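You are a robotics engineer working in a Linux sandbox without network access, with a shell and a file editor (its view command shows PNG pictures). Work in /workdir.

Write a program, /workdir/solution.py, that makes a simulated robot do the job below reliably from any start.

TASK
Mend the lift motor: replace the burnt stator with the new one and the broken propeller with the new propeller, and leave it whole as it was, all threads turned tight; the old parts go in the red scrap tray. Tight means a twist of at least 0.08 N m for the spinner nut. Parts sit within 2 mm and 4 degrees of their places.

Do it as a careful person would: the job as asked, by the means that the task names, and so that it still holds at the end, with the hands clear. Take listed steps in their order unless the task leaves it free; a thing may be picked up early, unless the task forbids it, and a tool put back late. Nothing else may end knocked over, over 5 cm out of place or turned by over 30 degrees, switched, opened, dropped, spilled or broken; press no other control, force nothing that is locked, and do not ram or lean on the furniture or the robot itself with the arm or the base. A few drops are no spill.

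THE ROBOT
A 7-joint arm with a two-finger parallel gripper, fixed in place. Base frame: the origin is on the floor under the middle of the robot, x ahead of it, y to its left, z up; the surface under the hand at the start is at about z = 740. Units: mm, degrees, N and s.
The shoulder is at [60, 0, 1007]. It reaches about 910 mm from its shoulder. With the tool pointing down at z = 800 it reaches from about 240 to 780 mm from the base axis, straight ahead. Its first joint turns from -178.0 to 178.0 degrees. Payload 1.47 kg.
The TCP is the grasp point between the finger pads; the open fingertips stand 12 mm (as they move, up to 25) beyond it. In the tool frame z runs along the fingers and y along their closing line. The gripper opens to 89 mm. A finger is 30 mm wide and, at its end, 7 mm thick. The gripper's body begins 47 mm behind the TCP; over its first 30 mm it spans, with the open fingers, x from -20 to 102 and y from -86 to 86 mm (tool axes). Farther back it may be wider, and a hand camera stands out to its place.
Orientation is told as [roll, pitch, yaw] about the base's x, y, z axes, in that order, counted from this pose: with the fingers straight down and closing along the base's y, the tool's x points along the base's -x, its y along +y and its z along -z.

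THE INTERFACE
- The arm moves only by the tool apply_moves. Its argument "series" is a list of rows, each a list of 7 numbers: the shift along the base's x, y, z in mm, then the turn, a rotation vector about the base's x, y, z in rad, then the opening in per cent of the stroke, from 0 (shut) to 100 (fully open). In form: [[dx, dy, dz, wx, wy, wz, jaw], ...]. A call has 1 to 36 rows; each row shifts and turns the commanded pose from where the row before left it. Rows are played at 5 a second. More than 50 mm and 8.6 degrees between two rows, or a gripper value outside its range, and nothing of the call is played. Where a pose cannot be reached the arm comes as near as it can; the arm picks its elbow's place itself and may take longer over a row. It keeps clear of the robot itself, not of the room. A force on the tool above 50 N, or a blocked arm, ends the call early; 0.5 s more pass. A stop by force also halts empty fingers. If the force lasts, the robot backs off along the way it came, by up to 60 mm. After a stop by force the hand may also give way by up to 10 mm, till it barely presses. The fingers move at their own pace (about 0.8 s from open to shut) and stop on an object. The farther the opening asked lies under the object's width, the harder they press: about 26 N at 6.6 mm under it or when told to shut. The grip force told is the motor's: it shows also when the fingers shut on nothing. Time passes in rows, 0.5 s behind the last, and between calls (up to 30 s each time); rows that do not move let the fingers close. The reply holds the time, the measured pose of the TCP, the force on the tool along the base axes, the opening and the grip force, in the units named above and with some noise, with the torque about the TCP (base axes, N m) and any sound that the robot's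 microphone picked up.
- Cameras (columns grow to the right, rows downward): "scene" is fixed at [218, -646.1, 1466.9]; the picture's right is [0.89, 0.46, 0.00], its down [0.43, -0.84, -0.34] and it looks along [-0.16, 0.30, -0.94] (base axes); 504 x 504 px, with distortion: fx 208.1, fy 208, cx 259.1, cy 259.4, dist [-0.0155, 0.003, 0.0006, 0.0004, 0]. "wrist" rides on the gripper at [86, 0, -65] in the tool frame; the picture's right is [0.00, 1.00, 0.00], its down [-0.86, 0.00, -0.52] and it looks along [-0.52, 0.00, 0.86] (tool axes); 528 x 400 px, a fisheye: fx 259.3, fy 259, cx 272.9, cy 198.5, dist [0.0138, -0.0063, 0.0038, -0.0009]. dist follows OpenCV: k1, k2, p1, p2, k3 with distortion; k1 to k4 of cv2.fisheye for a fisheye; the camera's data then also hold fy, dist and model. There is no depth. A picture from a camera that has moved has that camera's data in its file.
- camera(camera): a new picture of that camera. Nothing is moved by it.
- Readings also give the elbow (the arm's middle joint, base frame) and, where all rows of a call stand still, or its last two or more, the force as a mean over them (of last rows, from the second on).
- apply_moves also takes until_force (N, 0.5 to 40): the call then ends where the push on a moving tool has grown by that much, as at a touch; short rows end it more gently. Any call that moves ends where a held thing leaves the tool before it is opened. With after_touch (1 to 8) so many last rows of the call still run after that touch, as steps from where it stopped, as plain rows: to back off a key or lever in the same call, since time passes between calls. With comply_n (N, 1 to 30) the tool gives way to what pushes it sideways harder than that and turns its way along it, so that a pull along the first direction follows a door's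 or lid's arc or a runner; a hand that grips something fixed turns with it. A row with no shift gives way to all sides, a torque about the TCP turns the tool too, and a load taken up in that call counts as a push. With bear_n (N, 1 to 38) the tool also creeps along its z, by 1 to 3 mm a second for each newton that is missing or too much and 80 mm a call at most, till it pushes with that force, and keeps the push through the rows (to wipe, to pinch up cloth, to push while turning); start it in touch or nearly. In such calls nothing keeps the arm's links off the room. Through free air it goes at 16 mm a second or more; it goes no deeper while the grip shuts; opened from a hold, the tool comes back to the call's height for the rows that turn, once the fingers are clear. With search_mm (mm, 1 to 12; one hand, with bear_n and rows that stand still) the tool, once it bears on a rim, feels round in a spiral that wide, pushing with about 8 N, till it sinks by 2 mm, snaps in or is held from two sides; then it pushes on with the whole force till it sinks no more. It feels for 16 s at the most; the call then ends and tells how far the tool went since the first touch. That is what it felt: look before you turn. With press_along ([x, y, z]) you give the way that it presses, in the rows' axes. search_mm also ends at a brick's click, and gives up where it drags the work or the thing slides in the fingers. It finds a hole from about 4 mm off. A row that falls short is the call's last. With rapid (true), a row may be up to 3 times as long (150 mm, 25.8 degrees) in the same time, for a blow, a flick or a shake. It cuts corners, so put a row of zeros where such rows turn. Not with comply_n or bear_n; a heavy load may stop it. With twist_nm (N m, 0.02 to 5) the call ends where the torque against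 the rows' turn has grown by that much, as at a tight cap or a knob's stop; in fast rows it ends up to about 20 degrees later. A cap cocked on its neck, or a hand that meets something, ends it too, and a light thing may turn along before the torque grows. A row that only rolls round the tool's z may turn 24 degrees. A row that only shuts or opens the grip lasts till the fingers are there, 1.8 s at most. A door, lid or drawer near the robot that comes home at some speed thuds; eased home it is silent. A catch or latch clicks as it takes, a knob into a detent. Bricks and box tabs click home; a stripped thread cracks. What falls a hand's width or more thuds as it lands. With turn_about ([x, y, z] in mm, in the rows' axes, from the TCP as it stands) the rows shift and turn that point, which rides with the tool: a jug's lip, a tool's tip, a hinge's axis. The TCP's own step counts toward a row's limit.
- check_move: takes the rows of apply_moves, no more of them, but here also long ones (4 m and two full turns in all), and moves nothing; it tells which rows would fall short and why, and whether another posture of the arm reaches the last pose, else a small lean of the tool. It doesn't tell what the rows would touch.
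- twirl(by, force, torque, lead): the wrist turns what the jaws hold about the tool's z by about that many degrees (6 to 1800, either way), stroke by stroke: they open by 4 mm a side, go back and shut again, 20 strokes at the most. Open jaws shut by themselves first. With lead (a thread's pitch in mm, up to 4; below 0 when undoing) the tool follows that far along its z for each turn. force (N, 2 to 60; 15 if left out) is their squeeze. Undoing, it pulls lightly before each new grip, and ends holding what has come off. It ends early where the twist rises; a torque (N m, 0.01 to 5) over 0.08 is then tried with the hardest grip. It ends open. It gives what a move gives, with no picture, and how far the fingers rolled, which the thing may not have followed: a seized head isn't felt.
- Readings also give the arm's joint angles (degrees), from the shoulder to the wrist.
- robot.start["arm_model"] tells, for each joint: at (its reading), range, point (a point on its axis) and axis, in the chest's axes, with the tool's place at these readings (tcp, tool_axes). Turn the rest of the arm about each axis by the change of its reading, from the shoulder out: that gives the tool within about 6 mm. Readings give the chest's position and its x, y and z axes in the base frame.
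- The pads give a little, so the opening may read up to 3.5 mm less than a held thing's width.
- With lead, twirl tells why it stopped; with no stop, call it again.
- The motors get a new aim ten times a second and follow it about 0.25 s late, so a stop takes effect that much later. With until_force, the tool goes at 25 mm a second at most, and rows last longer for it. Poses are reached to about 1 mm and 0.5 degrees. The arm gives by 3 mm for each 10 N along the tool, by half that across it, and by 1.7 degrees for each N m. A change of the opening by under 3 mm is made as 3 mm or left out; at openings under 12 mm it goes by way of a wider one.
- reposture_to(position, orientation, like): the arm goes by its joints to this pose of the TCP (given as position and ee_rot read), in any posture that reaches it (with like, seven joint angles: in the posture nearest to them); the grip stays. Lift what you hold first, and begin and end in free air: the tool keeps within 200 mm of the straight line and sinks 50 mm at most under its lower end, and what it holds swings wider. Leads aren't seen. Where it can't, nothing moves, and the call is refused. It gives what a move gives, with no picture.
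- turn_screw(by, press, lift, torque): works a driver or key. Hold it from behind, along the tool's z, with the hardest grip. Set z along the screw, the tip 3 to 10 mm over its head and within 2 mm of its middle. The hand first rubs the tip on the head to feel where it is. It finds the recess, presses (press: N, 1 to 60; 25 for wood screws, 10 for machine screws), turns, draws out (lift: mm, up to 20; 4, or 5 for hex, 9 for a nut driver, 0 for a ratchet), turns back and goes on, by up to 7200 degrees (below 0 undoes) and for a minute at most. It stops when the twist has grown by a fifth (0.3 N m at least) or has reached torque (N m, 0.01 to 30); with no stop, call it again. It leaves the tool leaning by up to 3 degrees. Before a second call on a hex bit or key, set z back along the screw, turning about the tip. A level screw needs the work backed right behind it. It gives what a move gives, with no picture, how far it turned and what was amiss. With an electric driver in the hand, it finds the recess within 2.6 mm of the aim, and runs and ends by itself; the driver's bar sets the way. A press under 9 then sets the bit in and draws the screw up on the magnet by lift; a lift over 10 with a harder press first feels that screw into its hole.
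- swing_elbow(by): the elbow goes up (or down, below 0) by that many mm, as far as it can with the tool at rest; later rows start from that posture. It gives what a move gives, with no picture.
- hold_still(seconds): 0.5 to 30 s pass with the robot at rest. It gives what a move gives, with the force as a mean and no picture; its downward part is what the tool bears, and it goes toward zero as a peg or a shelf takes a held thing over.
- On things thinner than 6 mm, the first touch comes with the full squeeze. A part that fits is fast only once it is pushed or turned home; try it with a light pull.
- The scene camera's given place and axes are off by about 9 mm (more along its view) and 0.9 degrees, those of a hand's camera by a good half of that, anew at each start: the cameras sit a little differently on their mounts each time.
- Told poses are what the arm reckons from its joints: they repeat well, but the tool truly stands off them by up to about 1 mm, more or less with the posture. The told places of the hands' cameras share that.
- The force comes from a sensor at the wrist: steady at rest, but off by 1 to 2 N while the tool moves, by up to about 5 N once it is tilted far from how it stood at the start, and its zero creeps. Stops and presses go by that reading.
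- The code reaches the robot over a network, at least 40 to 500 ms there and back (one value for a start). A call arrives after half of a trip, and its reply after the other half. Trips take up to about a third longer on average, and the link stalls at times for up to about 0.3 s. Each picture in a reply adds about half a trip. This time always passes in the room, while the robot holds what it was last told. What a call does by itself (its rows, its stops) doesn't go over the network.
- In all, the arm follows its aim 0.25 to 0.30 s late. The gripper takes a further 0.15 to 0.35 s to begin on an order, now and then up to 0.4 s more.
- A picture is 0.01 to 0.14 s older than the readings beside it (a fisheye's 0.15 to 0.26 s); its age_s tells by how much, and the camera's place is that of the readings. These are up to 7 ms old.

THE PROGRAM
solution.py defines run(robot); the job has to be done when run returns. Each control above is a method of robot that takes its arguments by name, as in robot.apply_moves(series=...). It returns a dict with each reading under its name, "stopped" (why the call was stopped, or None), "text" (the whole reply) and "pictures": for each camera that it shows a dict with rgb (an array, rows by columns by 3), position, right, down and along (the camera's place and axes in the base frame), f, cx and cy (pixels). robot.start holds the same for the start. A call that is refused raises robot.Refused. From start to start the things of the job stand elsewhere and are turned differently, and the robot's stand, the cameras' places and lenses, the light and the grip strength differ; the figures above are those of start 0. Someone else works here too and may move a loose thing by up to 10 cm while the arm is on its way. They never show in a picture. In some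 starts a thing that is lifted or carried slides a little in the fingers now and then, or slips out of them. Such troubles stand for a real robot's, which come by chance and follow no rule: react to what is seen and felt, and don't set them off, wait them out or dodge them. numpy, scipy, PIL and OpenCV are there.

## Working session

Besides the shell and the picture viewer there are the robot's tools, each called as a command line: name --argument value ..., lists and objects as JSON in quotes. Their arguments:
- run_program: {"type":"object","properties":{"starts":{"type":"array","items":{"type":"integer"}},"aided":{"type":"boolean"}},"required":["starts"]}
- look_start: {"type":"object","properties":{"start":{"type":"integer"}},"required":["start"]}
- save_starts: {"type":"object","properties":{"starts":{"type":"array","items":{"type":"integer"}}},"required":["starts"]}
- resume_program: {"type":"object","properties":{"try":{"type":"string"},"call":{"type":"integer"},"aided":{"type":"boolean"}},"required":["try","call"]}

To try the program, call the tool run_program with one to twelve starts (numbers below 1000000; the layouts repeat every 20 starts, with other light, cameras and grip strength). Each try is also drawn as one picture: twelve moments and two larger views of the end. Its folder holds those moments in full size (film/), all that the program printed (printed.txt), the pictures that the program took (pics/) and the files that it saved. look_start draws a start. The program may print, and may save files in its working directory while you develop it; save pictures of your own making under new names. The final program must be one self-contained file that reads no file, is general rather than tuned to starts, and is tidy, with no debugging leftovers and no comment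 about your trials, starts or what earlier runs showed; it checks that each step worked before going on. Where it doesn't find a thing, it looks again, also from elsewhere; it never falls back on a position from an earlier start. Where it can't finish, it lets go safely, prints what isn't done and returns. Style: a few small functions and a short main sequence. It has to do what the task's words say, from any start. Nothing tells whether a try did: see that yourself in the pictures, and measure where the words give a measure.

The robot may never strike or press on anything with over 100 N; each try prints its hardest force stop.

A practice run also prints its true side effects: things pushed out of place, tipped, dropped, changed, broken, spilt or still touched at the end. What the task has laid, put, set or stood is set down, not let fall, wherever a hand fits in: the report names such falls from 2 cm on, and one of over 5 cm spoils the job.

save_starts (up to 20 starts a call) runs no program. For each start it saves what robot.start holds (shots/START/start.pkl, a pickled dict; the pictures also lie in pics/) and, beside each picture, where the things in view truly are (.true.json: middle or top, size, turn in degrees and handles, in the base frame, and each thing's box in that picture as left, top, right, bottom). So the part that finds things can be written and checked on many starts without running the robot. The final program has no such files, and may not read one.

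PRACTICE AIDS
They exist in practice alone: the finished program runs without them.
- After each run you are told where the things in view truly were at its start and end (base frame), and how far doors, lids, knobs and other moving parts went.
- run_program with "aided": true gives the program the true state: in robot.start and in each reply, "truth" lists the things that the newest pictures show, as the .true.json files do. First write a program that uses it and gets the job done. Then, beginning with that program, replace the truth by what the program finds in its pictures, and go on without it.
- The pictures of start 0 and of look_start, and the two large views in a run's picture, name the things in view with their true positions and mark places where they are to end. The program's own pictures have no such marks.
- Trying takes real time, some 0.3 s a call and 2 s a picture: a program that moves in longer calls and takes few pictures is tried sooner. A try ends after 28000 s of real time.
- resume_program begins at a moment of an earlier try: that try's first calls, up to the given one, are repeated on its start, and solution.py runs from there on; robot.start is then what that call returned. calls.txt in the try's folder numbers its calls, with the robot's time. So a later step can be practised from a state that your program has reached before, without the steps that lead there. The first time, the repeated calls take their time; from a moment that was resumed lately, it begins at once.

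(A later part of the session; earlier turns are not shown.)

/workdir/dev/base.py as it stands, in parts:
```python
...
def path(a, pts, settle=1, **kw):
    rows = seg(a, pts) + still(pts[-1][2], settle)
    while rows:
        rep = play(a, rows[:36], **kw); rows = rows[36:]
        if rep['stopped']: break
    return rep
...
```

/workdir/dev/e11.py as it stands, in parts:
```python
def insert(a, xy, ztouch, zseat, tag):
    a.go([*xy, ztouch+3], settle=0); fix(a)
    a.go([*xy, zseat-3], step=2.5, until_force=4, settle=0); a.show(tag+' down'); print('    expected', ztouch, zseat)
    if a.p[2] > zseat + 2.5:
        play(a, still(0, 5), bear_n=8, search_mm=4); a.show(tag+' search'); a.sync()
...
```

View /workdir/view/a.png

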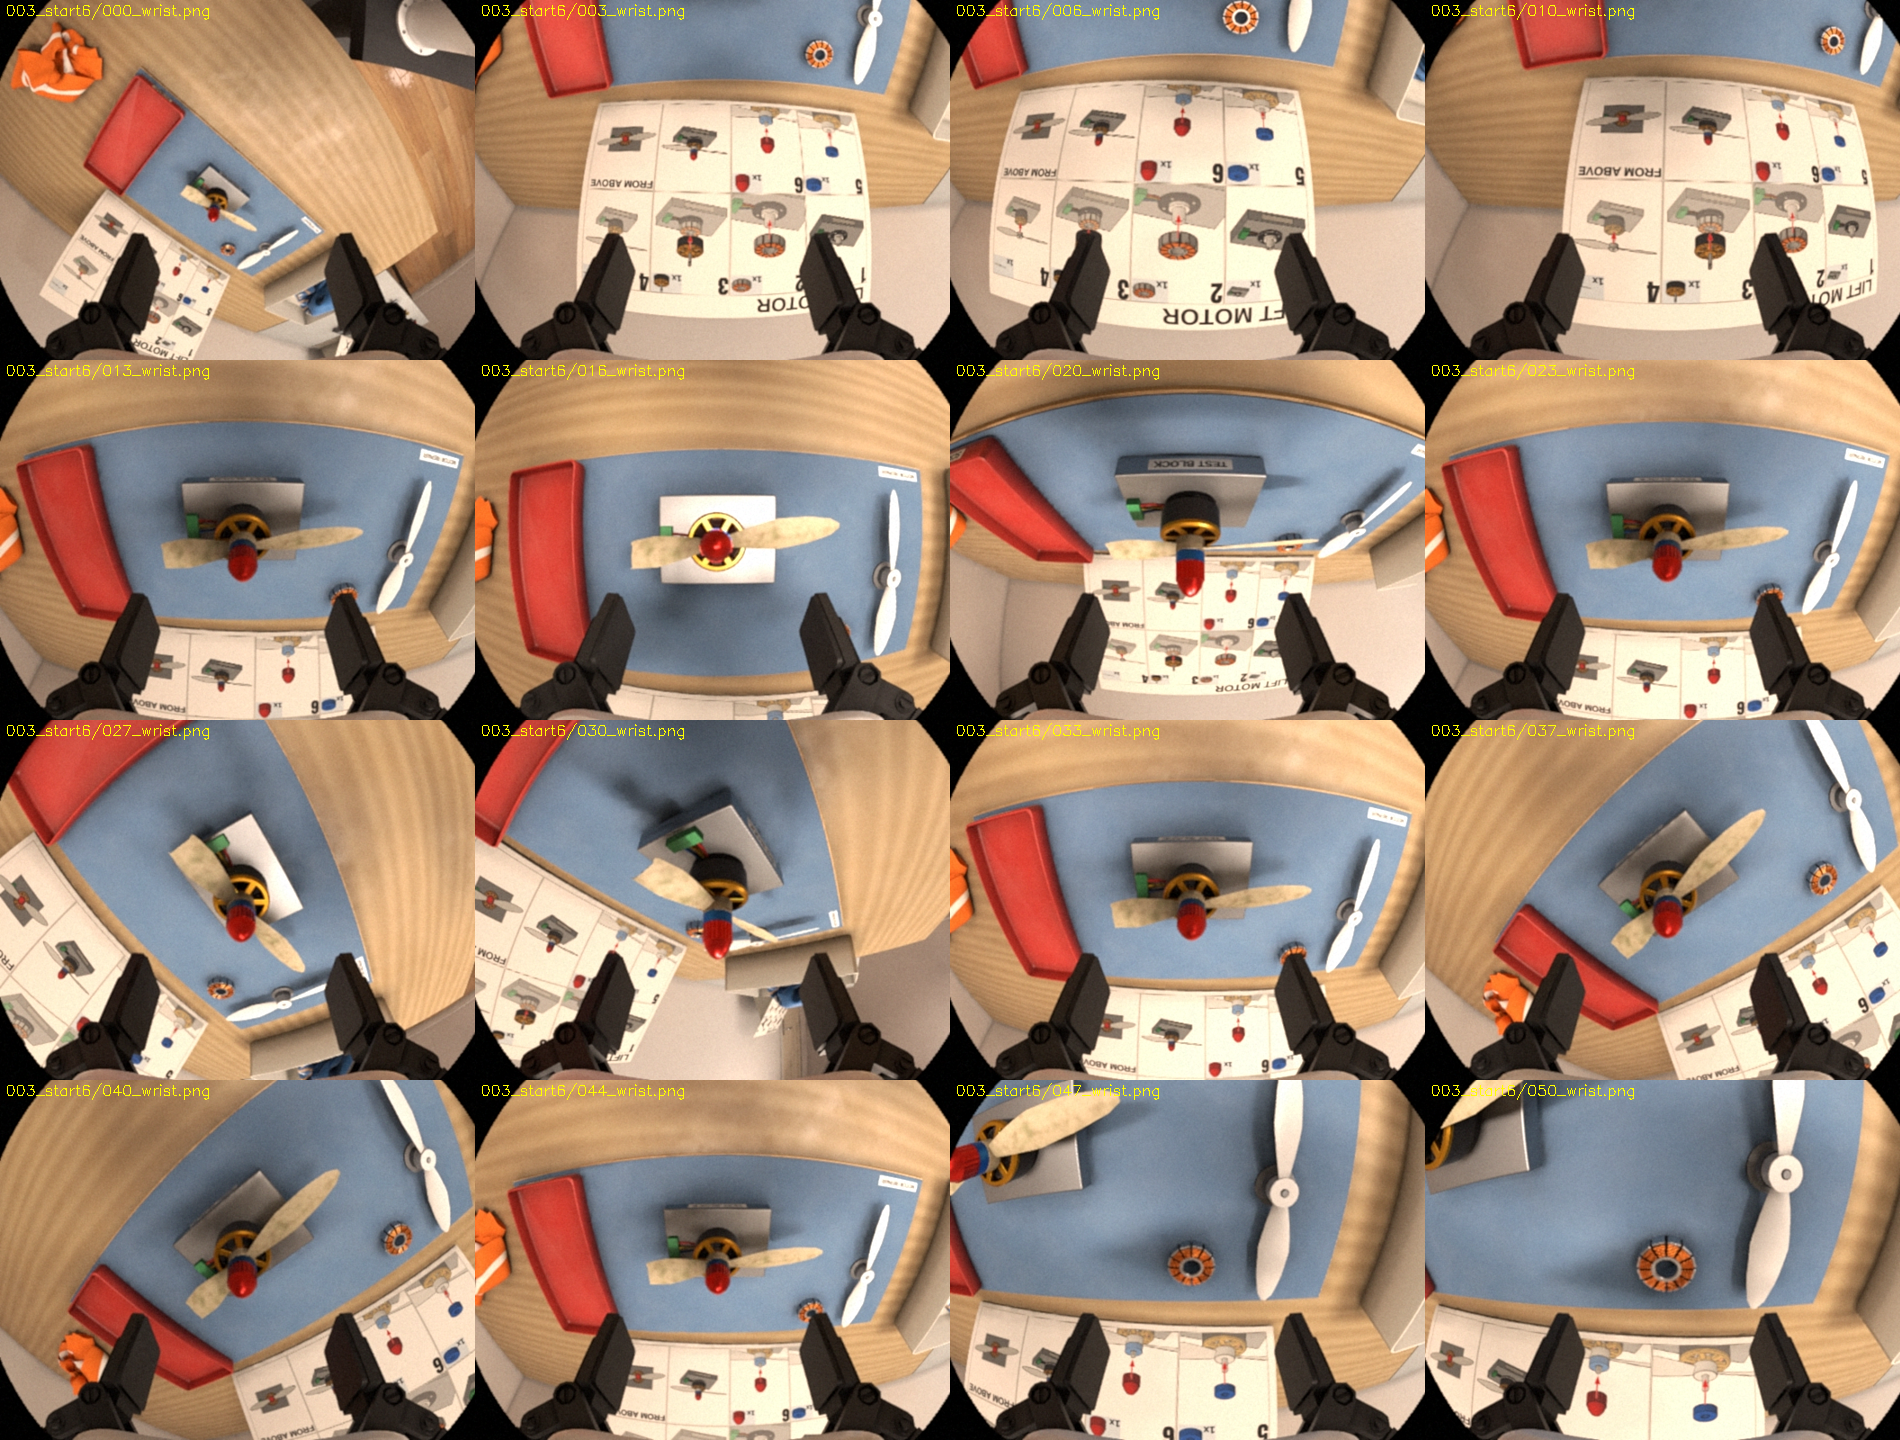

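View /workdir/view/b.png

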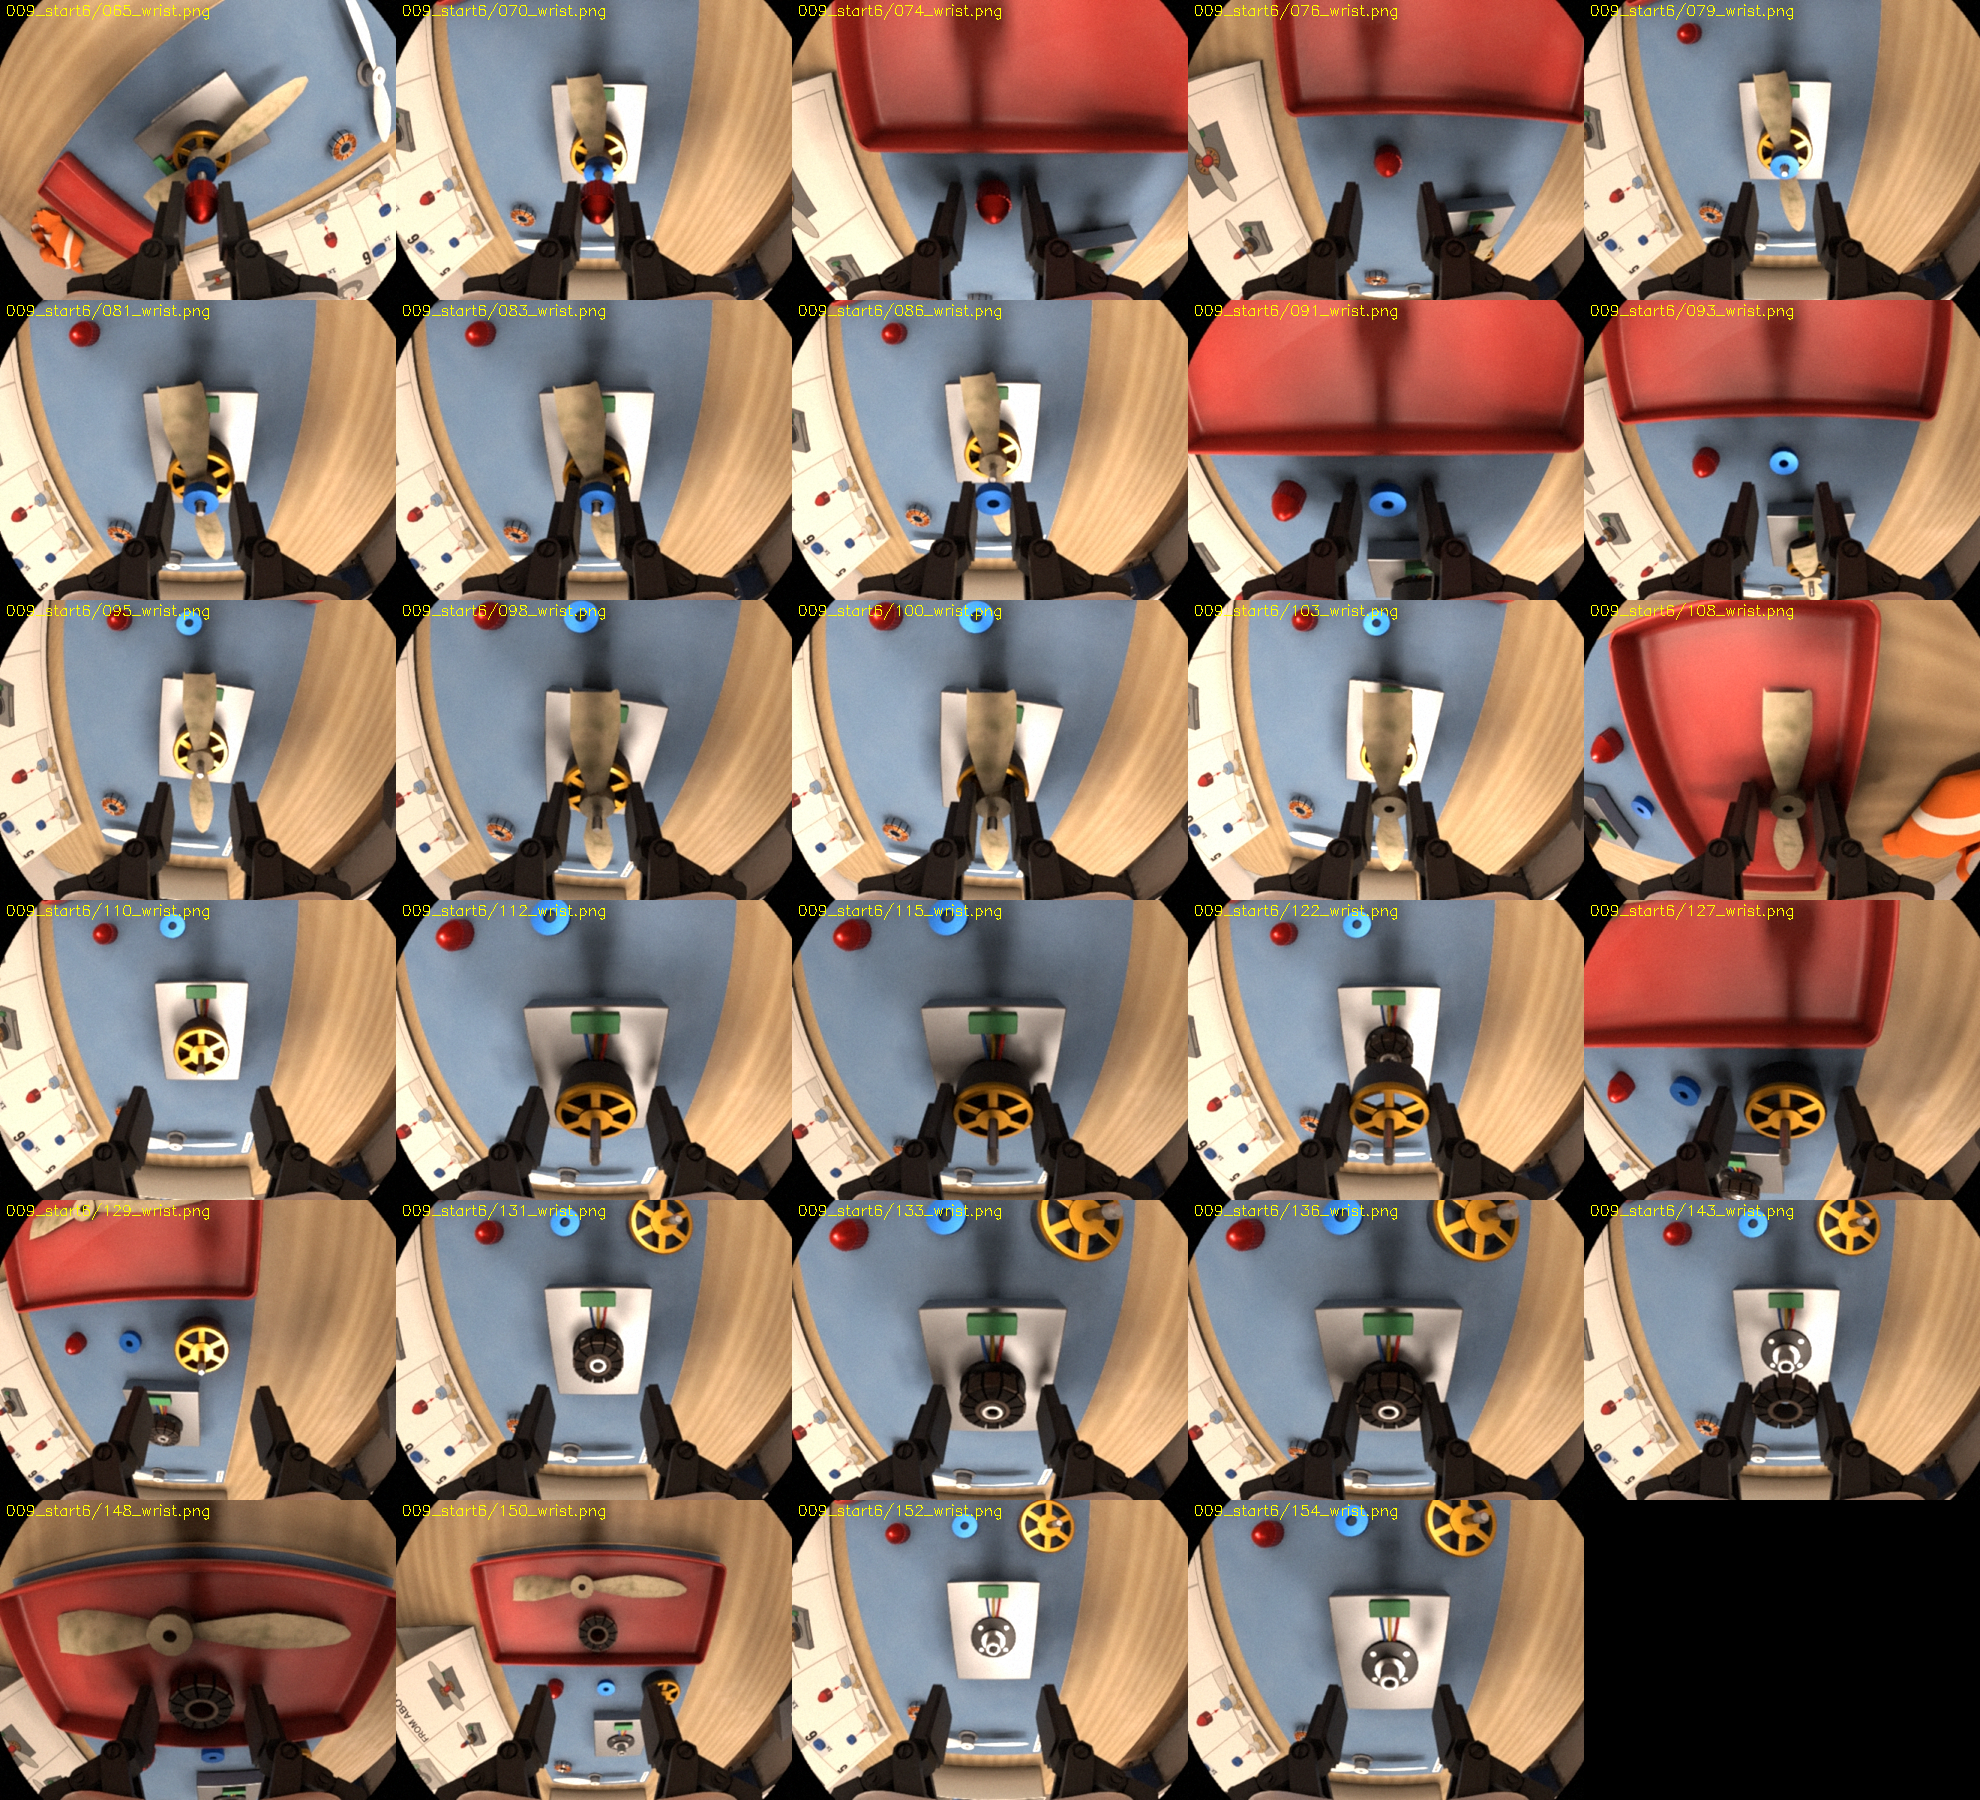

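```bash
cd /workdir; for r in 011 012 013; do echo "=== $r"; cut -c1-330 runs/${r}_start6/printed.txt | grep -v wall | head -60; done
```

```text
=== 011
stator t 226.5 p [611.4, -386.0, 774.8] r [0.2, 0.1, 59.7] F [0.15, -0.25, 0.09] T [0.03, -0.03, 0.02] gap 39.6 gf 27.8  []
STOPPED stopped in row 4: the force on the tool changed by as much a
stator down t 231.3 p [438.6, -399.1, 818.5] r [0.1, 0.2, 45.0] F [0.1, -0.1, -0.3] T [0.04, 0.01, 0.01] gap 39.6 gf 27.3 stopped in row 4: []
    expected 819.2 804.2
STOPPED stopped in row 5: it sank and bears again, or is held from t
stator search t 234.2 p [436.8, -400.6, 803.4] r [0.1, 0.2, 45.1] F [-1.68, -0.4, 3.59] T [0.06, 0.01, 0.02] gap 39.6 gf 28.0 stopped in row 5: ['the tool went since the first touch: [-2.0, -1.1, -14.8]']
open t 235.4 p [436.7, -400.6, 803.3] r [0.1, 0.2, 45.1] F [0.1, -0.21, 0.37] T [0.03, 0.03, 0.01] gap 55.6 gf 0.0  []
   truth {'name': 'new stator', 'centre': [437.0, -401.0, 785.0], 'yaw': -103.0, 'tilt': 0, 'foot_top_z': [778.0, 792.0]}
 t 238.1 p [330.6, -443.6, 780.3] r [-0.1, -0.1, 45.0] F [0.1, -0.2, 0.0] T [0.03, 0.0, 0.01] gap 63.6 gf 0.0  []
bell t 240.0 p [330.4, -443.4, 780.2] r [0.0, -0.2, 45.0] F [0.16, -0.27, 0.19] T [0.06, 0.05, 0.01] gap 48.0 gf 27.0  []
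STOPPED stopped in row 10: the force on the tool changed by as much 
bell down t 245.2 p [436.6, -401.1, 808.9] r [0.0, -0.2, 45.0] F [-0.1, -0.2, 0.4] T [0.05, -0.02, 0.01] gap 48.0 gf 27.1 stopped in row 10 []
    expected 824 807
press t 246.3 p [436.6, -401.1, 808.8] r [0.0, -0.2, 45.0] F [-0.53, 0.49, 2.17] T [0.02, 0.01, 0.01] gap 48.0 gf 27.0  []
press t 247.5 p [436.6, -401.1, 808.8] r [0.0, -0.1, 45.0] F [-1.02, 0.97, 4.36] T [0.04, 0.0, 0.01] gap 48.0 gf 27.4  []
press t 248.7 p [436.7, -401.1, 808.8] r [0.0, -0.1, 45.0] F [-1.72, 1.71, 6.18] T [0.06, 0.05, 0.01] gap 48.0 gf 27.6  []
press t 249.9 p [436.7, -401.1, 808.7] r [0.0, -0.1, 45.0] F [-2.39, 2.44, 7.97] T [0.1, 0.05, 0.01] gap 48.0 gf 27.4  []
press t 251.1 p [436.7, -401.1, 808.7] r [0.0, -0.1, 45.0] F [-3.1, 3.16, 9.74] T [0.11, 0.09, 0.01] gap 48.0 gf 27.5  []
press t 252.3 p [436.7, -401.2, 808.7] r [0.0, -0.1, 45.0] F [-3.79, 3.94, 11.56] T [0.13, 0.1, 0.01] gap 48.0 gf 27.5  []
press t 253.5 p [436.8, -401.2, 808.7] r [0.0, -0.1, 45.0] F [-4.46, 4.62, 13.28] T [0.13, 0.1, 0.01] gap 48.0 gf 27.7  []
press t 254.7 p [436.8, -401.2, 808.5] r [0.0, -0.1, 45.0] F [-5.13, 5.29, 14.88] T [0.14, 0.13, 0.01] gap 48.0 gf 27.9  []
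press t 255.9 p [436.8, -401.2, 808.5] r [0.0, -0.1, 45.0] F [-5.14, 5.27, 15.05] T [0.14, 0.13, 0.01] gap 48.0 gf 27.9  []
relax t 257.1 p [436.4, -401.2, 808.7] r [0.0, -0.1, 45.0] F [0.44, 0.06, 1.29] T [0.03, 0.0, 0.01] gap 48.0 gf 27.8  []
open t 258.2 p [436.3, -401.2, 808.7] r [0.0, -0.1, 45.0] F [-0.06, -0.14, 0.23] T [0.01, -0.03, 0.01] gap 64.0 gf 0.1  []
   truth {'name': 'motor bell', 'centre': [436.0, -401.0, 803.0], 'yaw': -135.0, 'tilt': 0, 'foot_top_z': [778.0, 829.0]}
 t 262.6 p [610.0, -291.4, 787.3] r [-0.2, -0.1, 134.9] F [-0.2, -0.3, 0.4] T [0.05, -0.04, 0.01] gap 36.0 gf 0.1  []
prop t 263.8 p [609.7, -291.9, 787.4] r [-0.1, -0.1, 134.9] F [-0.45, -0.58, 0.28] T [-0.01, 0.0, 0.0] gap 22.0 gf 27.7  []
STOPPED stopped in row 4: the force on the tool changed by as much a
prop down t 269.7 p [437.1, -401.6, 854.1] r [0.0, -0.2, 52.9] F [-0.5, -0.1, 0.7] T [0.08, 0.0, 0.01] gap 22.0 gf 28.1 stopped in row 4: []
    expected 854.6 827.6
STOPPED stopped in row 5: it sank and bears again, or is held from t
prop search t 273.3 p [436.6, -401.6, 828.3] r [0.0, -0.1, 52.9] F [-0.92, 0.24, 3.07] T [0.08, 0.0, 0.0] gap 22.0 gf 28.0 stopped in row 5: ['the tool went since the first touch: [-0.5, 0.4, -25.5]']
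open t 274.5 p [436.5, -401.6, 828.2] r [0.0, -0.1, 52.9] F [0.07, -0.53, 0.54] T [0.09, 0.02, 0.01] gap 36.0 gf 0.1  []
   truth {'name': 'new propeller', 'centre': [437.0, -401.0, 808.0], 'yaw': 53.0, 'tilt': 0, 'foot_top_z': [802.0, 813.0]}
 t 277.2 p [380.7, -493.0, 776.5] r [0.2, -0.1, 45.2] F [0.1, -0.3, 0.1] T [0.06, 0.01, 0.01] gap 36.0 gf 0.1  []
collar t 278.6 p [380.8, -493.0, 776.4] r [0.2, -0.1, 45.2] F [0.05, -0.47, 0.07] T [0.09, -0.01, 0.01] gap 22.0 gf 27.9  []
   truth {'name': 'new propeller', 'centre': [437.0, -401.0, 808.0], 'yaw': 61.0, 'tilt': 0, 'foot_top_z': [802.0, 813.0]}
STOPPED stopped in row 4: the force on the tool changed by as much a
collar down t 282.9 p [435.6, -399.0, 855.6] r [-0.1, -0.1, 45.1] F [0.4, -0.4, 0.4] T [0.06, -0.03, 0.01] gap 22.0 gf 28.2 stopped in row 4: []
    expected 854.6 838.6
collar search t 301.2 p [438.3, -400.6, 838.3] r [-0.4, 0.0, 44.6] F [0.83, -1.03, 7.49] T [0.24, 0.17, -0.01] gap 22.0 gf 28.3  ['the tool went since the first touch: [2.0, -1.0, -1.9]']
open t 303.3 p [437.8, -400.6, 838.4] r [-0.4, 0.0, 44.6] F [0.08, -0.39, 0.29] T [0.08, 0.01, 0.01] gap 36.0 gf 0.0  []
   truth {'name': 'propeller collar', 'centre': [437.0, -402.0, 817.0], 'yaw': -135.0, 'tilt': 0, 'foot_top_z': [813.0, 821.0]}
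   truth {'name': 'new propeller', 'centre': [437.0, -401.0, 808.0], 'yaw': 66.0, 'tilt': 0, 'foot_top_z': [802.0, 813.0]}
 t 306.2 p [427.5, -541.5, 773.5] r [-0.3, 0.0, 45.0] F [0.6, -1.3, 2.7] T [0.07, 0.05, 0.02] gap 36.0 gf 0.0  []
nut t 307.6 p [426.3, -540.7, 774.1] r [-0.1, 0.0, 45.0] F [-1.03, 0.24, 4.92] T [0.17, 0.11, 0.03] gap 20.8 gf 28.1  []
wound t 312.5 p [438.1, -402.0, 866.1] r [0.0, 0.0, -75.3] F [0.2, -0.5, -0.1] T [0.07, 0.01, 0.01] gap 20.4 gf 28.2  []
   truth {'name': 'spinner nut', 'centre': [437.0, -401.0, 841.0], 'yaw': 4.0, 'tilt': 1, 'foot_top_z': [828.0, 853.0]}
   truth {'name': 'new propeller', 'centre': [438.0, -401.0, 808.0], 'yaw': 66.0, 'tilt': 1, 'foot_top_z': [802.0, 814.0]}
=== 012
bear 8 t 246.9 p [436.5, -401.1, 808.7] r [0.0, -0.2, 45.0] F [-2.55, 2.69, 6.87] T [0.1, 0.08, 0.01] gap 48.0 gf 27.6  []
bear 14 t 248.7 p [436.5, -401.2, 808.7] r [0.0, -0.1, 45.0] F [-4.78, 4.95, 12.43] T [0.14, 0.13, 0.01] gap 48.0 gf 27.7  []
bear 20 t 250.5 p [436.5, -401.0, 802.3] r [0.0, -0.1, 45.0] F [-5.88, 5.85, 15.19] T [0.18, 0.09, 0.02] gap 48.0 gf 27.5  []
bear 26 t 252.3 p [436.7, -401.2, 791.9] r [0.0, -0.1, 45.0] F [-7.24, 7.46, 19.42] T [0.25, 0.29, 0.0] gap 47.6 gf 26.4  []
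bear 32 t 254.1 p [436.7, -401.3, 791.9] r [0.0, -0.1, 45.0] F [-11.33, 12.01, 30.68] T [0.31, 0.3, -0.01] gap 47.6 gf 27.1  []
   truth {'name': 'motor bell', 'centre': [437.0, -401.0, 803.0], 'yaw': -135.0, 'tilt': 0, 'foot_top_z': [777.0, 829.0]}
still t 255.4 p [436.8, -401.4, 791.9] r [0.0, -0.1, 45.0] F [-11.44, 12.06, 31.24] T [0.31, 0.33, -0.02] gap 47.6 gf 26.6  []
up1 t 256.8 p [436.8, -401.5, 791.9] r [0.0, 0.0, 45.0] F [-9.56, 9.69, 29.16] T [0.36, 0.31, 0.0] gap 47.6 gf 26.3  []
open t 259.2 p [436.6, -401.5, 792.2] r [0.0, -0.1, 45.0] F [-0.05, -0.45, 0.27] T [0.08, -0.04, 0.01] gap 63.6 gf 0.2  []
up10 t 260.6 p [437.3, -402.2, 788.8] r [0.0, -0.1, 45.0] F [-0.65, 0.36, 5.14] T [0.08, 0.08, 0.04] gap 64.4 gf 2.6  []
   truth {'name': 'motor bell', 'centre': [437.0, -402.0, 803.0], 'yaw': -135.0, 'tilt': 0, 'foot_top_z': [778.0, 829.0]}
=== 013
bear 7 t 247.1 p [436.1, -400.9, 808.8] r [-0.3, -0.2, 45.0] F [-0.44, 1.0, 5.42] T [0.05, 0.0, 0.02] gap 48.0 gf 27.6  []
bear 12 t 249.1 p [436.2, -401.1, 808.7] r [-0.2, -0.2, 45.0] F [-0.74, 0.98, 10.49] T [0.06, 0.03, 0.01] gap 48.0 gf 27.8  []
open t 250.7 p [436.1, -400.9, 808.8] r [-0.1, -0.2, 45.0] F [-0.15, -0.05, 0.34] T [0.0, -0.03, 0.02] gap 64.0 gf 0.0  []
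up t 252.1 p [434.6, -398.9, 861.0] r [0.3, -0.3, 45.0] F [0.1, -0.1, 0.0] T [0.02, 0.01, 0.01] gap 64.0 gf 0.1  []
closed t 253.7 p [436.2, -401.4, 859.8] r [0.3, -0.3, 45.0] F [0.0, 0.0, -0.2] T [0.0, -0.01, 0.0] gap 0.0 gf 21.4  []
   truth {'name': 'motor bell', 'centre': [436.0, -401.0, 803.0], 'yaw': -135.0, 'tilt': 0, 'foot_top_z': [778.0, 829.0]}
STOPPED stopped in row 6: the force on the tool changed by as much a
touch t 255.5 p [435.9, -401.1, 853.4] r [0.4, -0.3, 45.0] F [0.0, -0.4, 0.4] T [0.07, 0.0, 0.01] gap 0.0 gf 21.9 stopped in row 6: []
bear 10 t 257.3 p [436.3, -401.2, 853.0] r [0.1, 0.1, 45.0] F [-1.37, 1.16, 8.74] T [0.08, 0.01, 0.0] gap 0.0 gf 21.7  []
bear 16 t 259.1 p [436.3, -401.8, 852.6] r [-0.3, 0.1, 45.0] F [-1.34, 0.97, 14.41] T [0.1, 0.02, 0.0] gap 0.0 gf 21.5  []
bear 22 t 260.9 p [435.8, -400.8, 851.9] r [-0.6, 0.1, 45.0] F [-1.67, 1.35, 20.64] T [0.11, 0.02, 0.01] gap 0.0 gf 22.2  ['heard: snap']
up t 262.3 p [432.5, -396.5, 866.3] r [0.5, -0.2, 45.0] F [-0.3, -0.3, -0.1] T [0.06, -0.05, 0.01] gap 0.0 gf 21.9  []
   truth {'name': 'motor bell', 'centre': [436.0, -401.0, 802.0], 'yaw': -135.0, 'tilt': 0, 'foot_top_z': [776.0, 828.0]}
```

```bash
cd /workdir; for r in 014 016; do echo "=== $r"; cut -c1-260 runs/${r}_start6/printed.txt | grep -v wall | head -42; done; python3 -c "
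import pickle
d=pickle.load(open('shots/6/start.pkl','rb'))
print(d.keys()); print(d['arm_model']); print(d['pictures']['wrist'].keys()); print(d['text'])"
```

```text
=== 014
 t 266.6 p [609.2, -290.8, 787.6] r [0.2, 0.1, 135.0] F [-0.3, -0.3, -0.1] T [0.05, -0.06, 0.02] gap 36.0 gf 0.1  []
prop t 267.8 p [609.0, -291.1, 788.7] r [0.3, 0.1, 134.9] F [-0.34, -0.49, 0.2] T [0.06, -0.02, 0.01] gap 22.0 gf 28.4  []
STOPPED stopped in row 14: the force on the tool changed by as much 
prop down t 276.0 p [436.3, -401.2, 827.2] r [0.2, 0.0, 53.2] F [-0.1, -0.2, 0.9] T [0.08, 0.0, 0.01] gap 22.0 gf 28.0 stopped in row 14 []
    expected 854.6 827.6
open t 277.2 p [436.3, -401.1, 827.2] r [0.2, 0.0, 53.2] F [0.08, -0.5, 0.54] T [0.07, 0.01, 0.01] gap 36.0 gf 0.0  []
   truth {'name': 'new propeller', 'centre': [436.0, -401.0, 806.0], 'yaw': 56.0, 'tilt': 0, 'foot_top_z': [801.0, 812.0]}
 t 280.6 p [379.0, -493.7, 775.1] r [0.2, 0.0, 44.8] F [0.1, -0.3, 0.3] T [0.05, 0.0, 0.01] gap 36.0 gf 0.1  []
collar t 282.0 p [379.0, -493.5, 774.8] r [0.2, 0.0, 44.8] F [-0.05, -0.39, 0.18] T [0.06, 0.0, 0.01] gap 22.0 gf 27.7  []
   truth {'name': 'new propeller', 'centre': [436.0, -401.0, 806.0], 'yaw': 63.0, 'tilt': 0, 'foot_top_z': [801.0, 812.0]}
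STOPPED stopped in row 9: the force on the tool changed by as much a
collar down t 287.9 p [435.6, -401.4, 837.7] r [0.3, 0.0, 44.8] F [-0.2, -0.4, 0.6] T [0.08, -0.01, 0.01] gap 22.0 gf 27.6 stopped in row 9: []
    expected 854.6 838.6
open t 289.3 p [435.6, -401.4, 837.6] r [0.3, 0.0, 44.8] F [-0.16, -0.49, 0.22] T [0.07, -0.02, 0.01] gap 36.0 gf 0.0  []
   truth {'name': 'propeller collar', 'centre': [436.0, -401.0, 816.0], 'yaw': -135.0, 'tilt': 0, 'foot_top_z': [812.0, 820.0]}
   truth {'name': 'new propeller', 'centre': [436.0, -401.0, 806.0], 'yaw': 63.0, 'tilt': 0, 'foot_top_z': [801.0, 812.0]}
 t 292.8 p [424.8, -540.2, 776.1] r [0.3, 0.0, 44.8] F [0.2, -0.4, 0.1] T [0.07, 0.02, 0.02] gap 36.0 gf 0.1  []
nut t 294.2 p [424.7, -540.1, 775.9] r [0.3, 0.0, 44.8] F [0.2, -0.43, 0.0] T [0.05, 0.03, 0.02] gap 20.8 gf 27.7  []
wound t 299.1 p [435.5, -401.2, 866.2] r [0.1, 0.2, -75.6] F [0.2, -0.5, -0.1] T [0.07, 0.01, 0.01] gap 20.8 gf 27.5  []
   truth {'name': 'spinner nut', 'centre': [436.0, -401.0, 844.0], 'yaw': 8.0, 'tilt': 0, 'foot_top_z': [832.0, 857.0]}
   truth {'name': 'new propeller', 'centre': [436.0, -401.0, 806.0], 'yaw': 63.0, 'tilt': 0, 'foot_top_z': [801.0, 812.0]}
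STOPPED stopped in row 6: the force on the tool changed by as much a
touch t 301.7 p [435.9, -401.0, 853.4] r [0.1, 0.1, -75.0] F [0.4, -0.6, 0.4] T [0.1, 0.03, 0.03] gap 20.8 gf 27.4 stopped in row 6: []
first t 306.0 p [435.9, -401.3, 852.4] r [0.0, 0.0, -3.0] F [0.39, -0.28, 1.59] T [0.1, 0.04, 0.03] gap 20.8 gf 27.9  []
   truth {'name': 'spinner nut', 'centre': [436.0, -401.0, 838.0], 'yaw': 79.0, 'tilt': 0, 'foot_top_z': [825.0, 850.0]}
   truth {'name': 'new propeller', 'centre': [436.0, -401.0, 806.0], 'yaw': 63.0, 'tilt': 0, 'foot_top_z': [801.0, 812.0]}
STOPPED stopped in row 5: the force on the tool changed by as much a
pull t 307.6 p [435.9, -401.3, 852.4] r [0.1, 0.0, -2.9] F [0.6, -0.9, -0.6] T [0.12, 0.02, 0.03] gap 20.8 gf 27.9 stopped in row 5: []
=== 016
[-47.7, 19.4, 0.8, 104.9, -0.1, 55.5, -21.9]
down 387.8 [-0.2  0.5 -0.3] [-0.2, 0.1, 155.0] [-47.5, 22.9, 0.6, 107.5, 0.0, 49.6, -21.9]
regrip t 390.5 p [436.1, -401.2, 847.8] r [-0.1, -0.1, -109.4] F [-0.36, -0.23, 0.01] T [0.11, 0.04, 0.0] gap 20.0 gf 27.9  []
 390.5 [0.5 0.4 0.3] [-0.1, -0.1, -109.4] [-59.9, 23.6, 14.5, 107.2, -7.6, 50.1, -112.3]
fast t 393.9 p [435.7, -401.8, 847.1] r [0.1, 0.1, 58.5] F [-0.86, -0.23, 2.53] T [0.14, 0.01, 0.0] gap 20.0 gf 28.3  []
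 393.9 [ 0.1 -0.2  0.1] [0.1, 0.1, 58.5] [-32.4, 23.8, -16.0, 107.2, 8.2, 50.2, 69.0]
regrip t 398.1 p [435.8, -401.9, 846.6] r [-0.1, -0.2, -109.4] F [-0.15, -0.52, -0.34] T [0.09, -0.02, -0.01] gap 20.8 gf 27.9  []
 398.1 [ 0.2 -0.3 -0.4] [-0.1, -0.2, -109.4] [-59.9, 23.7, 14.5, 107.3, -7.8, 49.9, -112.2]
STOPPED stopped in row 18: the torque grew by the amount asked; the 
slow t 402.6 p [435.6, -401.2, 846.1] r [-0.1, 0.0, 151.5] F [0.1, -0.4, 0.0] T [0.0, -0.04, -0.05] gap 20.8 gf 27.7 stopped in row 18 []
 402.6 [0. 0. 0.] [-0.1, 0.0, 151.5] [-46.8, 23.0, -0.1, 107.4, 0.2, 49.6, -18.5]
   truth {'name': 'spinner nut', 'centre': [436.0, -401.0, 833.0], 'yaw': 25.0, 'tilt': 0, 'foot_top_z': [820.0, 845.0]}
   truth {'name': 'new propeller', 'centre': [436.0, -401.0, 806.0], 'yaw': 64.0, 'tilt': 0, 'foot_top_z': [801.0, 812.0]}
   truth {'name': 'propeller collar', 'centre': [436.0, -401.0, 816.0], 'yaw': -135.0, 'tilt': 0, 'foot_top_z': [812.0, 820.0]}
   truth {'name': 'motor bell', 'centre': [436.0, -401.0, 802.0], 'yaw': -135.0, 'tilt': 0, 'foot_top_z': [776.0, 828.0]}
step 0 t 403.9 p [435.6, -401.2, 846.1] r [0.1, 0.0, 149.7] F [-0.05, -0.52, -0.01] T [0.0, -0.03, -0.01] gap 20.8 gf 28.2  []
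step 1 t 405.1 p [435.5, -401.1, 846.1] r [0.1, 0.0, 147.7] F [-0.2, -0.33, -0.22] T [0.11, -0.03, 0.08] gap 20.8 gf 28.1  []
step 2 t 406.3 p [435.5, -401.1, 846.1] r [0.1, 0.0, 145.8] F [0.04, 0.03, -0.2] T [0.04, -0.02, 0.06] gap 20.4 gf 27.9  []
step 3 t 407.5 p [435.5, -401.0, 846.1] r [0.1, 0.0, 143.6] F [-0.15, -0.4, -0.13] T [0.09, -0.03, 0.03] gap 20.4 gf 27.7  []
   truth {'name': 'spinner nut', 'centre': [436.0, -401.0, 833.0], 'yaw': 22.0, 'tilt': 0, 'foot_top_z': [820.0, 845.0]}
step 4 t 408.8 p [435.6, -401.1, 846.1] r [-0.1, 0.0, 141.6] F [-0.17, -0.75, -0.1] T [0.11, -0.06, 0.02] gap 20.0 gf 27.3  []
step 5 t 410.0 p [435.6, -401.1, 846.0] r [-0.1, 0.0, 139.5] F [-0.26, -0.72, -0.35] T [0.04, -0.02, -0.04] gap 20.0 gf 27.9  []
step 6 t 411.1 p [435.6, -401.1, 846.0] r [-0.1, -0.1, 134.7] F [0.39, -0.4, -0.14] T [0.11, -0.02, 0.07] gap 20.0 gf 28.2  []
step 7 t 412.3 p [435.6, -401.1, 846.0] r [-0.1, -0.1, 129.8] F [-0.28, -0.94, -0.16] T [0.12, -0.04, 0.09] gap 20.0 gf 28.0  []
   truth {'name': 'spinner nut', 'centre': [436.0, -401.0, 833.0], 'yaw': 16.0, 'tilt': 0, 'foot_top_z': [820.0, 845.0]}
step 8 t 413.6 p [435.6, -401.0, 846.0] r [-0.1, 0.0, 124.6] F [-0.17, -0.56, -0.24] T [0.09, -0.03, 0.11] gap 19.6 gf 27.6  []
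step 9 t 414.8 p [435.6, -401.0, 846.0] r [-0.1, 0.0, 120.0] F [0.06, -0.56, -0.13] T [0.05, 0.02, 0.11] gap 19.6 gf 28.5  []
step 10 t 416.0 p [435.7, -401.0, 846.0] r [0.0, 0.0, 115.1] F [-0.23, -0.75, 0.0] T [0.11, -0.01, 0.34] gap 20.0 gf 27.3  []
step 11 t 417.2 p [435.7, -400.9, 846.0] r [0.0, 0.0, 110.1] F [0.04, -0.5, 0.06] T [0.07, -0.04, 0.26] gap 20.4 gf 27.3  []
step 12 t 418.4 p [435.7, -400.8, 846.0] r [0.0, 0.0, 104.8] F [-0.42, -0.8, -0.24] T [0.08, -0.03, 0.18] gap 20.8 gf 27.8  []
step 13 t 419.6 p [435.8, -400.8, 846.0] r [0.0, -0.1, 99.8] F [-0.2, -0.39, -0.19] T [0.06, -0.06, 0.15] gap 20.8 gf 27.7  []
   truth {'name': 'spinner nut', 'centre': [436.0, -401.0, 833.0], 'yaw': 5.0, 'tilt': 0, 'foot_top_z': [820.0, 845.0]}
   truth {'name': 'new propeller', 'centre': [436.0, -401.0, 806.0], 'yaw': 63.0, 'tilt': 0, 'foot_top_z': [801.0, 812.0]}
   truth {'name': 'propeller collar', 'centre': [436.0, -401.0, 816.0], 'yaw': -135.0, 'tilt': 0, 'foot_top_z': [812.0, 820.0]}
   truth {'name': 'motor bell', 'centre': [436.0, -401.0, 802.0], 'yaw': -135.0, 'tilt': 0, 'foot_top_z': [776.0, 828.0]}
open t 420.9 p [435.7, -400.8, 846.0] r [0.0, -0.1, 99.8] F [-0.08, -0.36, -0.23] T [0.06, -0.04, 0.0] gap 36.0 gf 0.0  []
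up t 422.1 p [435.8, -401.0, 886.4] r [-0.1, 0.0, 99.8] F [0.1, -0.2, -0.2] T [0.04, 0.0, 0.01] gap 36.0 gf 0.2  []
   truth {'name': 'spinner nut', 'centre': [436.0, -401.0, 833.0], 'yaw': 5.0, 'tilt': 0, 'foot_top_z': [820.0, 845.0]}
   truth {'name': 'new propeller', 'centre': [436.0, -401.0, 806.0], 'yaw': 63.0, 'tilt': 0, 'foot_top_z': [801.0, 812.0]}
   truth {'name': 'propeller collar', 'centre': [436.0, -401.0, 816.0], 'yaw': -135.0, 'tilt': 0, 'foot_top_z': [812.0, 820.0]}
   truth {'name': 'motor bell', 'centre': [436.0, -401.0, 802.0], 'yaw': -135.0, 'tilt': 0, 'foot_top_z': [776.0, 828.0]}
mid 424.2 [-0.5 -0.3 -0.4] [0.0, -0.1, 134.6] [-42.3, 19.8, -5.2, 105.1, 2.1, 55.2, -2.9]
dict_keys(['stopped', 'text', 'time_s', 'position', 'ee_rot', 'contact_force', 'ft_torque', 'finger_gap', 'grasp_force', 'joint angles', 'elbow', 'chest position', 'chest axes', 'pictures', 'arm_model'])
{'at': [-61.16, -15.94, -0.01, 113.05, 0.12, 82.88, 118.82], 'range': [[-175.0, 175.0], [-116.0, 118.0], [-175.0, 175.0], [-3.0, 181.0], [-175.0, 175.0], [-95.0, 178.0], [-175.0, 175.0]], 'point': [[60.0, 0.0, 0.0], [60.0, 0.0, 0.0], [21.2, 70.5, 281.7], [45.5, 26.2, 296.2], [214.1, -279.9, 330.6], [214.1, -279.9, 330.6], [250.9, -346.4, 233.6]], 'axis': [[0.0, 0.0, 1.0], [0.876, 0.4824, 0.0], [-0.1325, 0.2405, 0.9616], [0.876, 0.4822, 0.0], [0.4785, -0.8693, -0.1239], [0.8762, 0.482, 0.0021], [0.0019, 0.001, -1.0]], 'slides': [False, False, False, False, False, False, False], 'tcp': [251.2, -346.2, 83.8], 'tool_axes': [[-1.0, 0.0001, -0.0019], [0.0001, 1.0, 0.001], [0.0019, 0.001, -1.0]]}
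dict_keys(['position', 'right', 'down', 'along', 'f', 'cx', 'cy', 'fy', 'dist', 'model', 'age_s', 'rgb'])
time_s: 0.0
position: [251.2, -346.3, 1090.9]
ee_rot: [0.1, -0.1, 0.0]
contact_force: [0.0, 0.0, 0.0]
ft_torque: [0.0, 0.0, 0.0]
finger_gap: 88.8
grasp_force: 0.2
joint angles: [-61.2, -15.9, 0.0, 113.1, 0.1, 82.9, 118.8]
elbow: [46.0, 25.9, 1302.8]
chest position: [-0.1, 0.1, 1007.1]
chest axes: [[1.0, 0.0, 0.0], [0.0, 1.0, 0.0], [0.0, 0.0, 1.0]]
```

```bash
mkdir -p /workdir/dev/v && cd /workdir && cat > dev/v/cam.py <<'EOF'
import cv2
import numpy as np
from scipy.optimize import least_squares
from scipy.spatial.transform import Rotation as Rot

TABLE = 740.0
BOARD = TABLE + 9

def turn(degrees):
    return Rot.from_euler('z', degrees, degrees=True).as_matrix()

class View:
    def __init__(self, picture, mount):
        self.told, self.mount = picture, mount
        self.rgb = picture['rgb'].astype(np.float32)
    def pose(self):
        axes = np.array([self.told[k] for k in ('right', 'down', 'along')])
        return self.told['position'] + self.mount[:3] @ axes, Rot.from_rotvec(self.mount[3:]).as_matrix() @ axes
    def pixels(self, points):
        eye, axes = self.pose()
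        q = (points - eye) @ axes.T
        r = np.hypot(q[..., 0], q[..., 1]) + 1e-9
        a = np.arctan2(r, q[..., 2])
        k = a * np.polyval([*self.told['dist'][::-1], 1], a * a) / r
        return np.stack([self.told['cx'] + self.told['f'] * k * q[..., 0], self.told['cy'] + self.told['fy'] * k * q[..., 1]], -1)
    def colours(self, points):
        px = self.pixels(points).astype(np.float32)
        return cv2.remap(self.rgb, px, None, cv2.INTER_LINEAR)
    def plan(self, centre, half, cell):
        n = int(round(half / cell))
        y, x = np.mgrid[-n:n + 1, -n:n + 1] * cell
        points = np.stack([x, y, 0 * x], -1) + centre
        return self.colours(points), points
EOF
cat > dev/v/t_board.py <<'EOF'
import sys, pickle, json, time
sys.path.insert(0,'dev/v')
from cam import *
def masks(rgb):
    r,g,b = np.moveaxis(rgb,-1,0); s = r+g+b+30
    blue = (b-r)/s > 0.05
    red = ((r-g)/s > 0.25) & ((g-b)/s < 0.08)
    seen = rgb.max(-1) > 70
    return blue&seen, red&seen, seen
def find_board(view, centre):
    rgb, pts = view.plan(centre, 700, 7)
    blue, red, seen = masks(rgb)
    other = seen & ~blue & ~red
    y,x = np.mgrid[-52:53,-52:53]*7.0
    best=(-1e9,)
    for yaw in range(-180,180,3):
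        c,s=np.cos(np.radians(yaw)),np.sin(np.radians(yaw))
        u,v = c*x+s*y, -s*x+c*y
        board=(abs(u-35)<130)&(abs(v)<275); tray=(abs(u-35)<122)&(abs(v+208)<58)
        sc = cv2.filter2D(np.float32(blue)-0.5*np.float32(other)-red,-1,np.float32(board&~tray),borderType=cv2.BORDER_CONSTANT)+cv2.filter2D(2*np.float32(red)-other-blue,-1,np.float32(tray),borderType=cv2.BORDER_CONSTANT)
        _,top,_,(i,j)=cv2.minMaxLoc(sc)
        if top>best[0]: best=(top,pts[j,i],yaw)
    return best, rgb, blue, red, seen
L=[]
for i in range(20):
    d=pickle.load(open(f'shots/{i}/start.pkl','rb'))
    th={}
    for c in ('scene','wrist'):
        for t in json.load(open(f'shots/{i}/pics/000_{c}.true.json'))['things']: th[t['name']]=t
    v=View(d['pictures']['wrist'],np.zeros(6))
    t0=time.time()
    best,rgb,blue,red,seen=find_board(v,np.array([*(np.array(d['position'][:2])+[200,0]),BOARD]))
    m=th['motor test block']
    print(i, round(best[0]), np.round(best[1][:2]-m['centre'][:2]), best[2]-(m['yaw']+90), round(time.time()-t0,2), np.median(rgb[blue],0), np.median(rgb[red],0) if red.any() else None)
    o=rgb.copy(); o[blue]=(0,0,255); o[red]=(255,0,0); o[~seen]=0
    L.append(o[::-1].astype(np.uint8))
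cv2.imwrite('view/a.png',cv2.resize(np.vstack([np.hstack(L[i:i+5]) for i in range(0,20,5)])[:,:,::-1],None,fx=1.5,fy=1.5))
EOF
python3 dev/v/t_board.py
```

```text
Traceback (most recent call last):
  File "/workdir/dev/v/t_board.py", line 33, in <module>
    m=th['motor test block']
      ~~^^^^^^^^^^^^^^^^^^^^
KeyError: 'motor test block'
```

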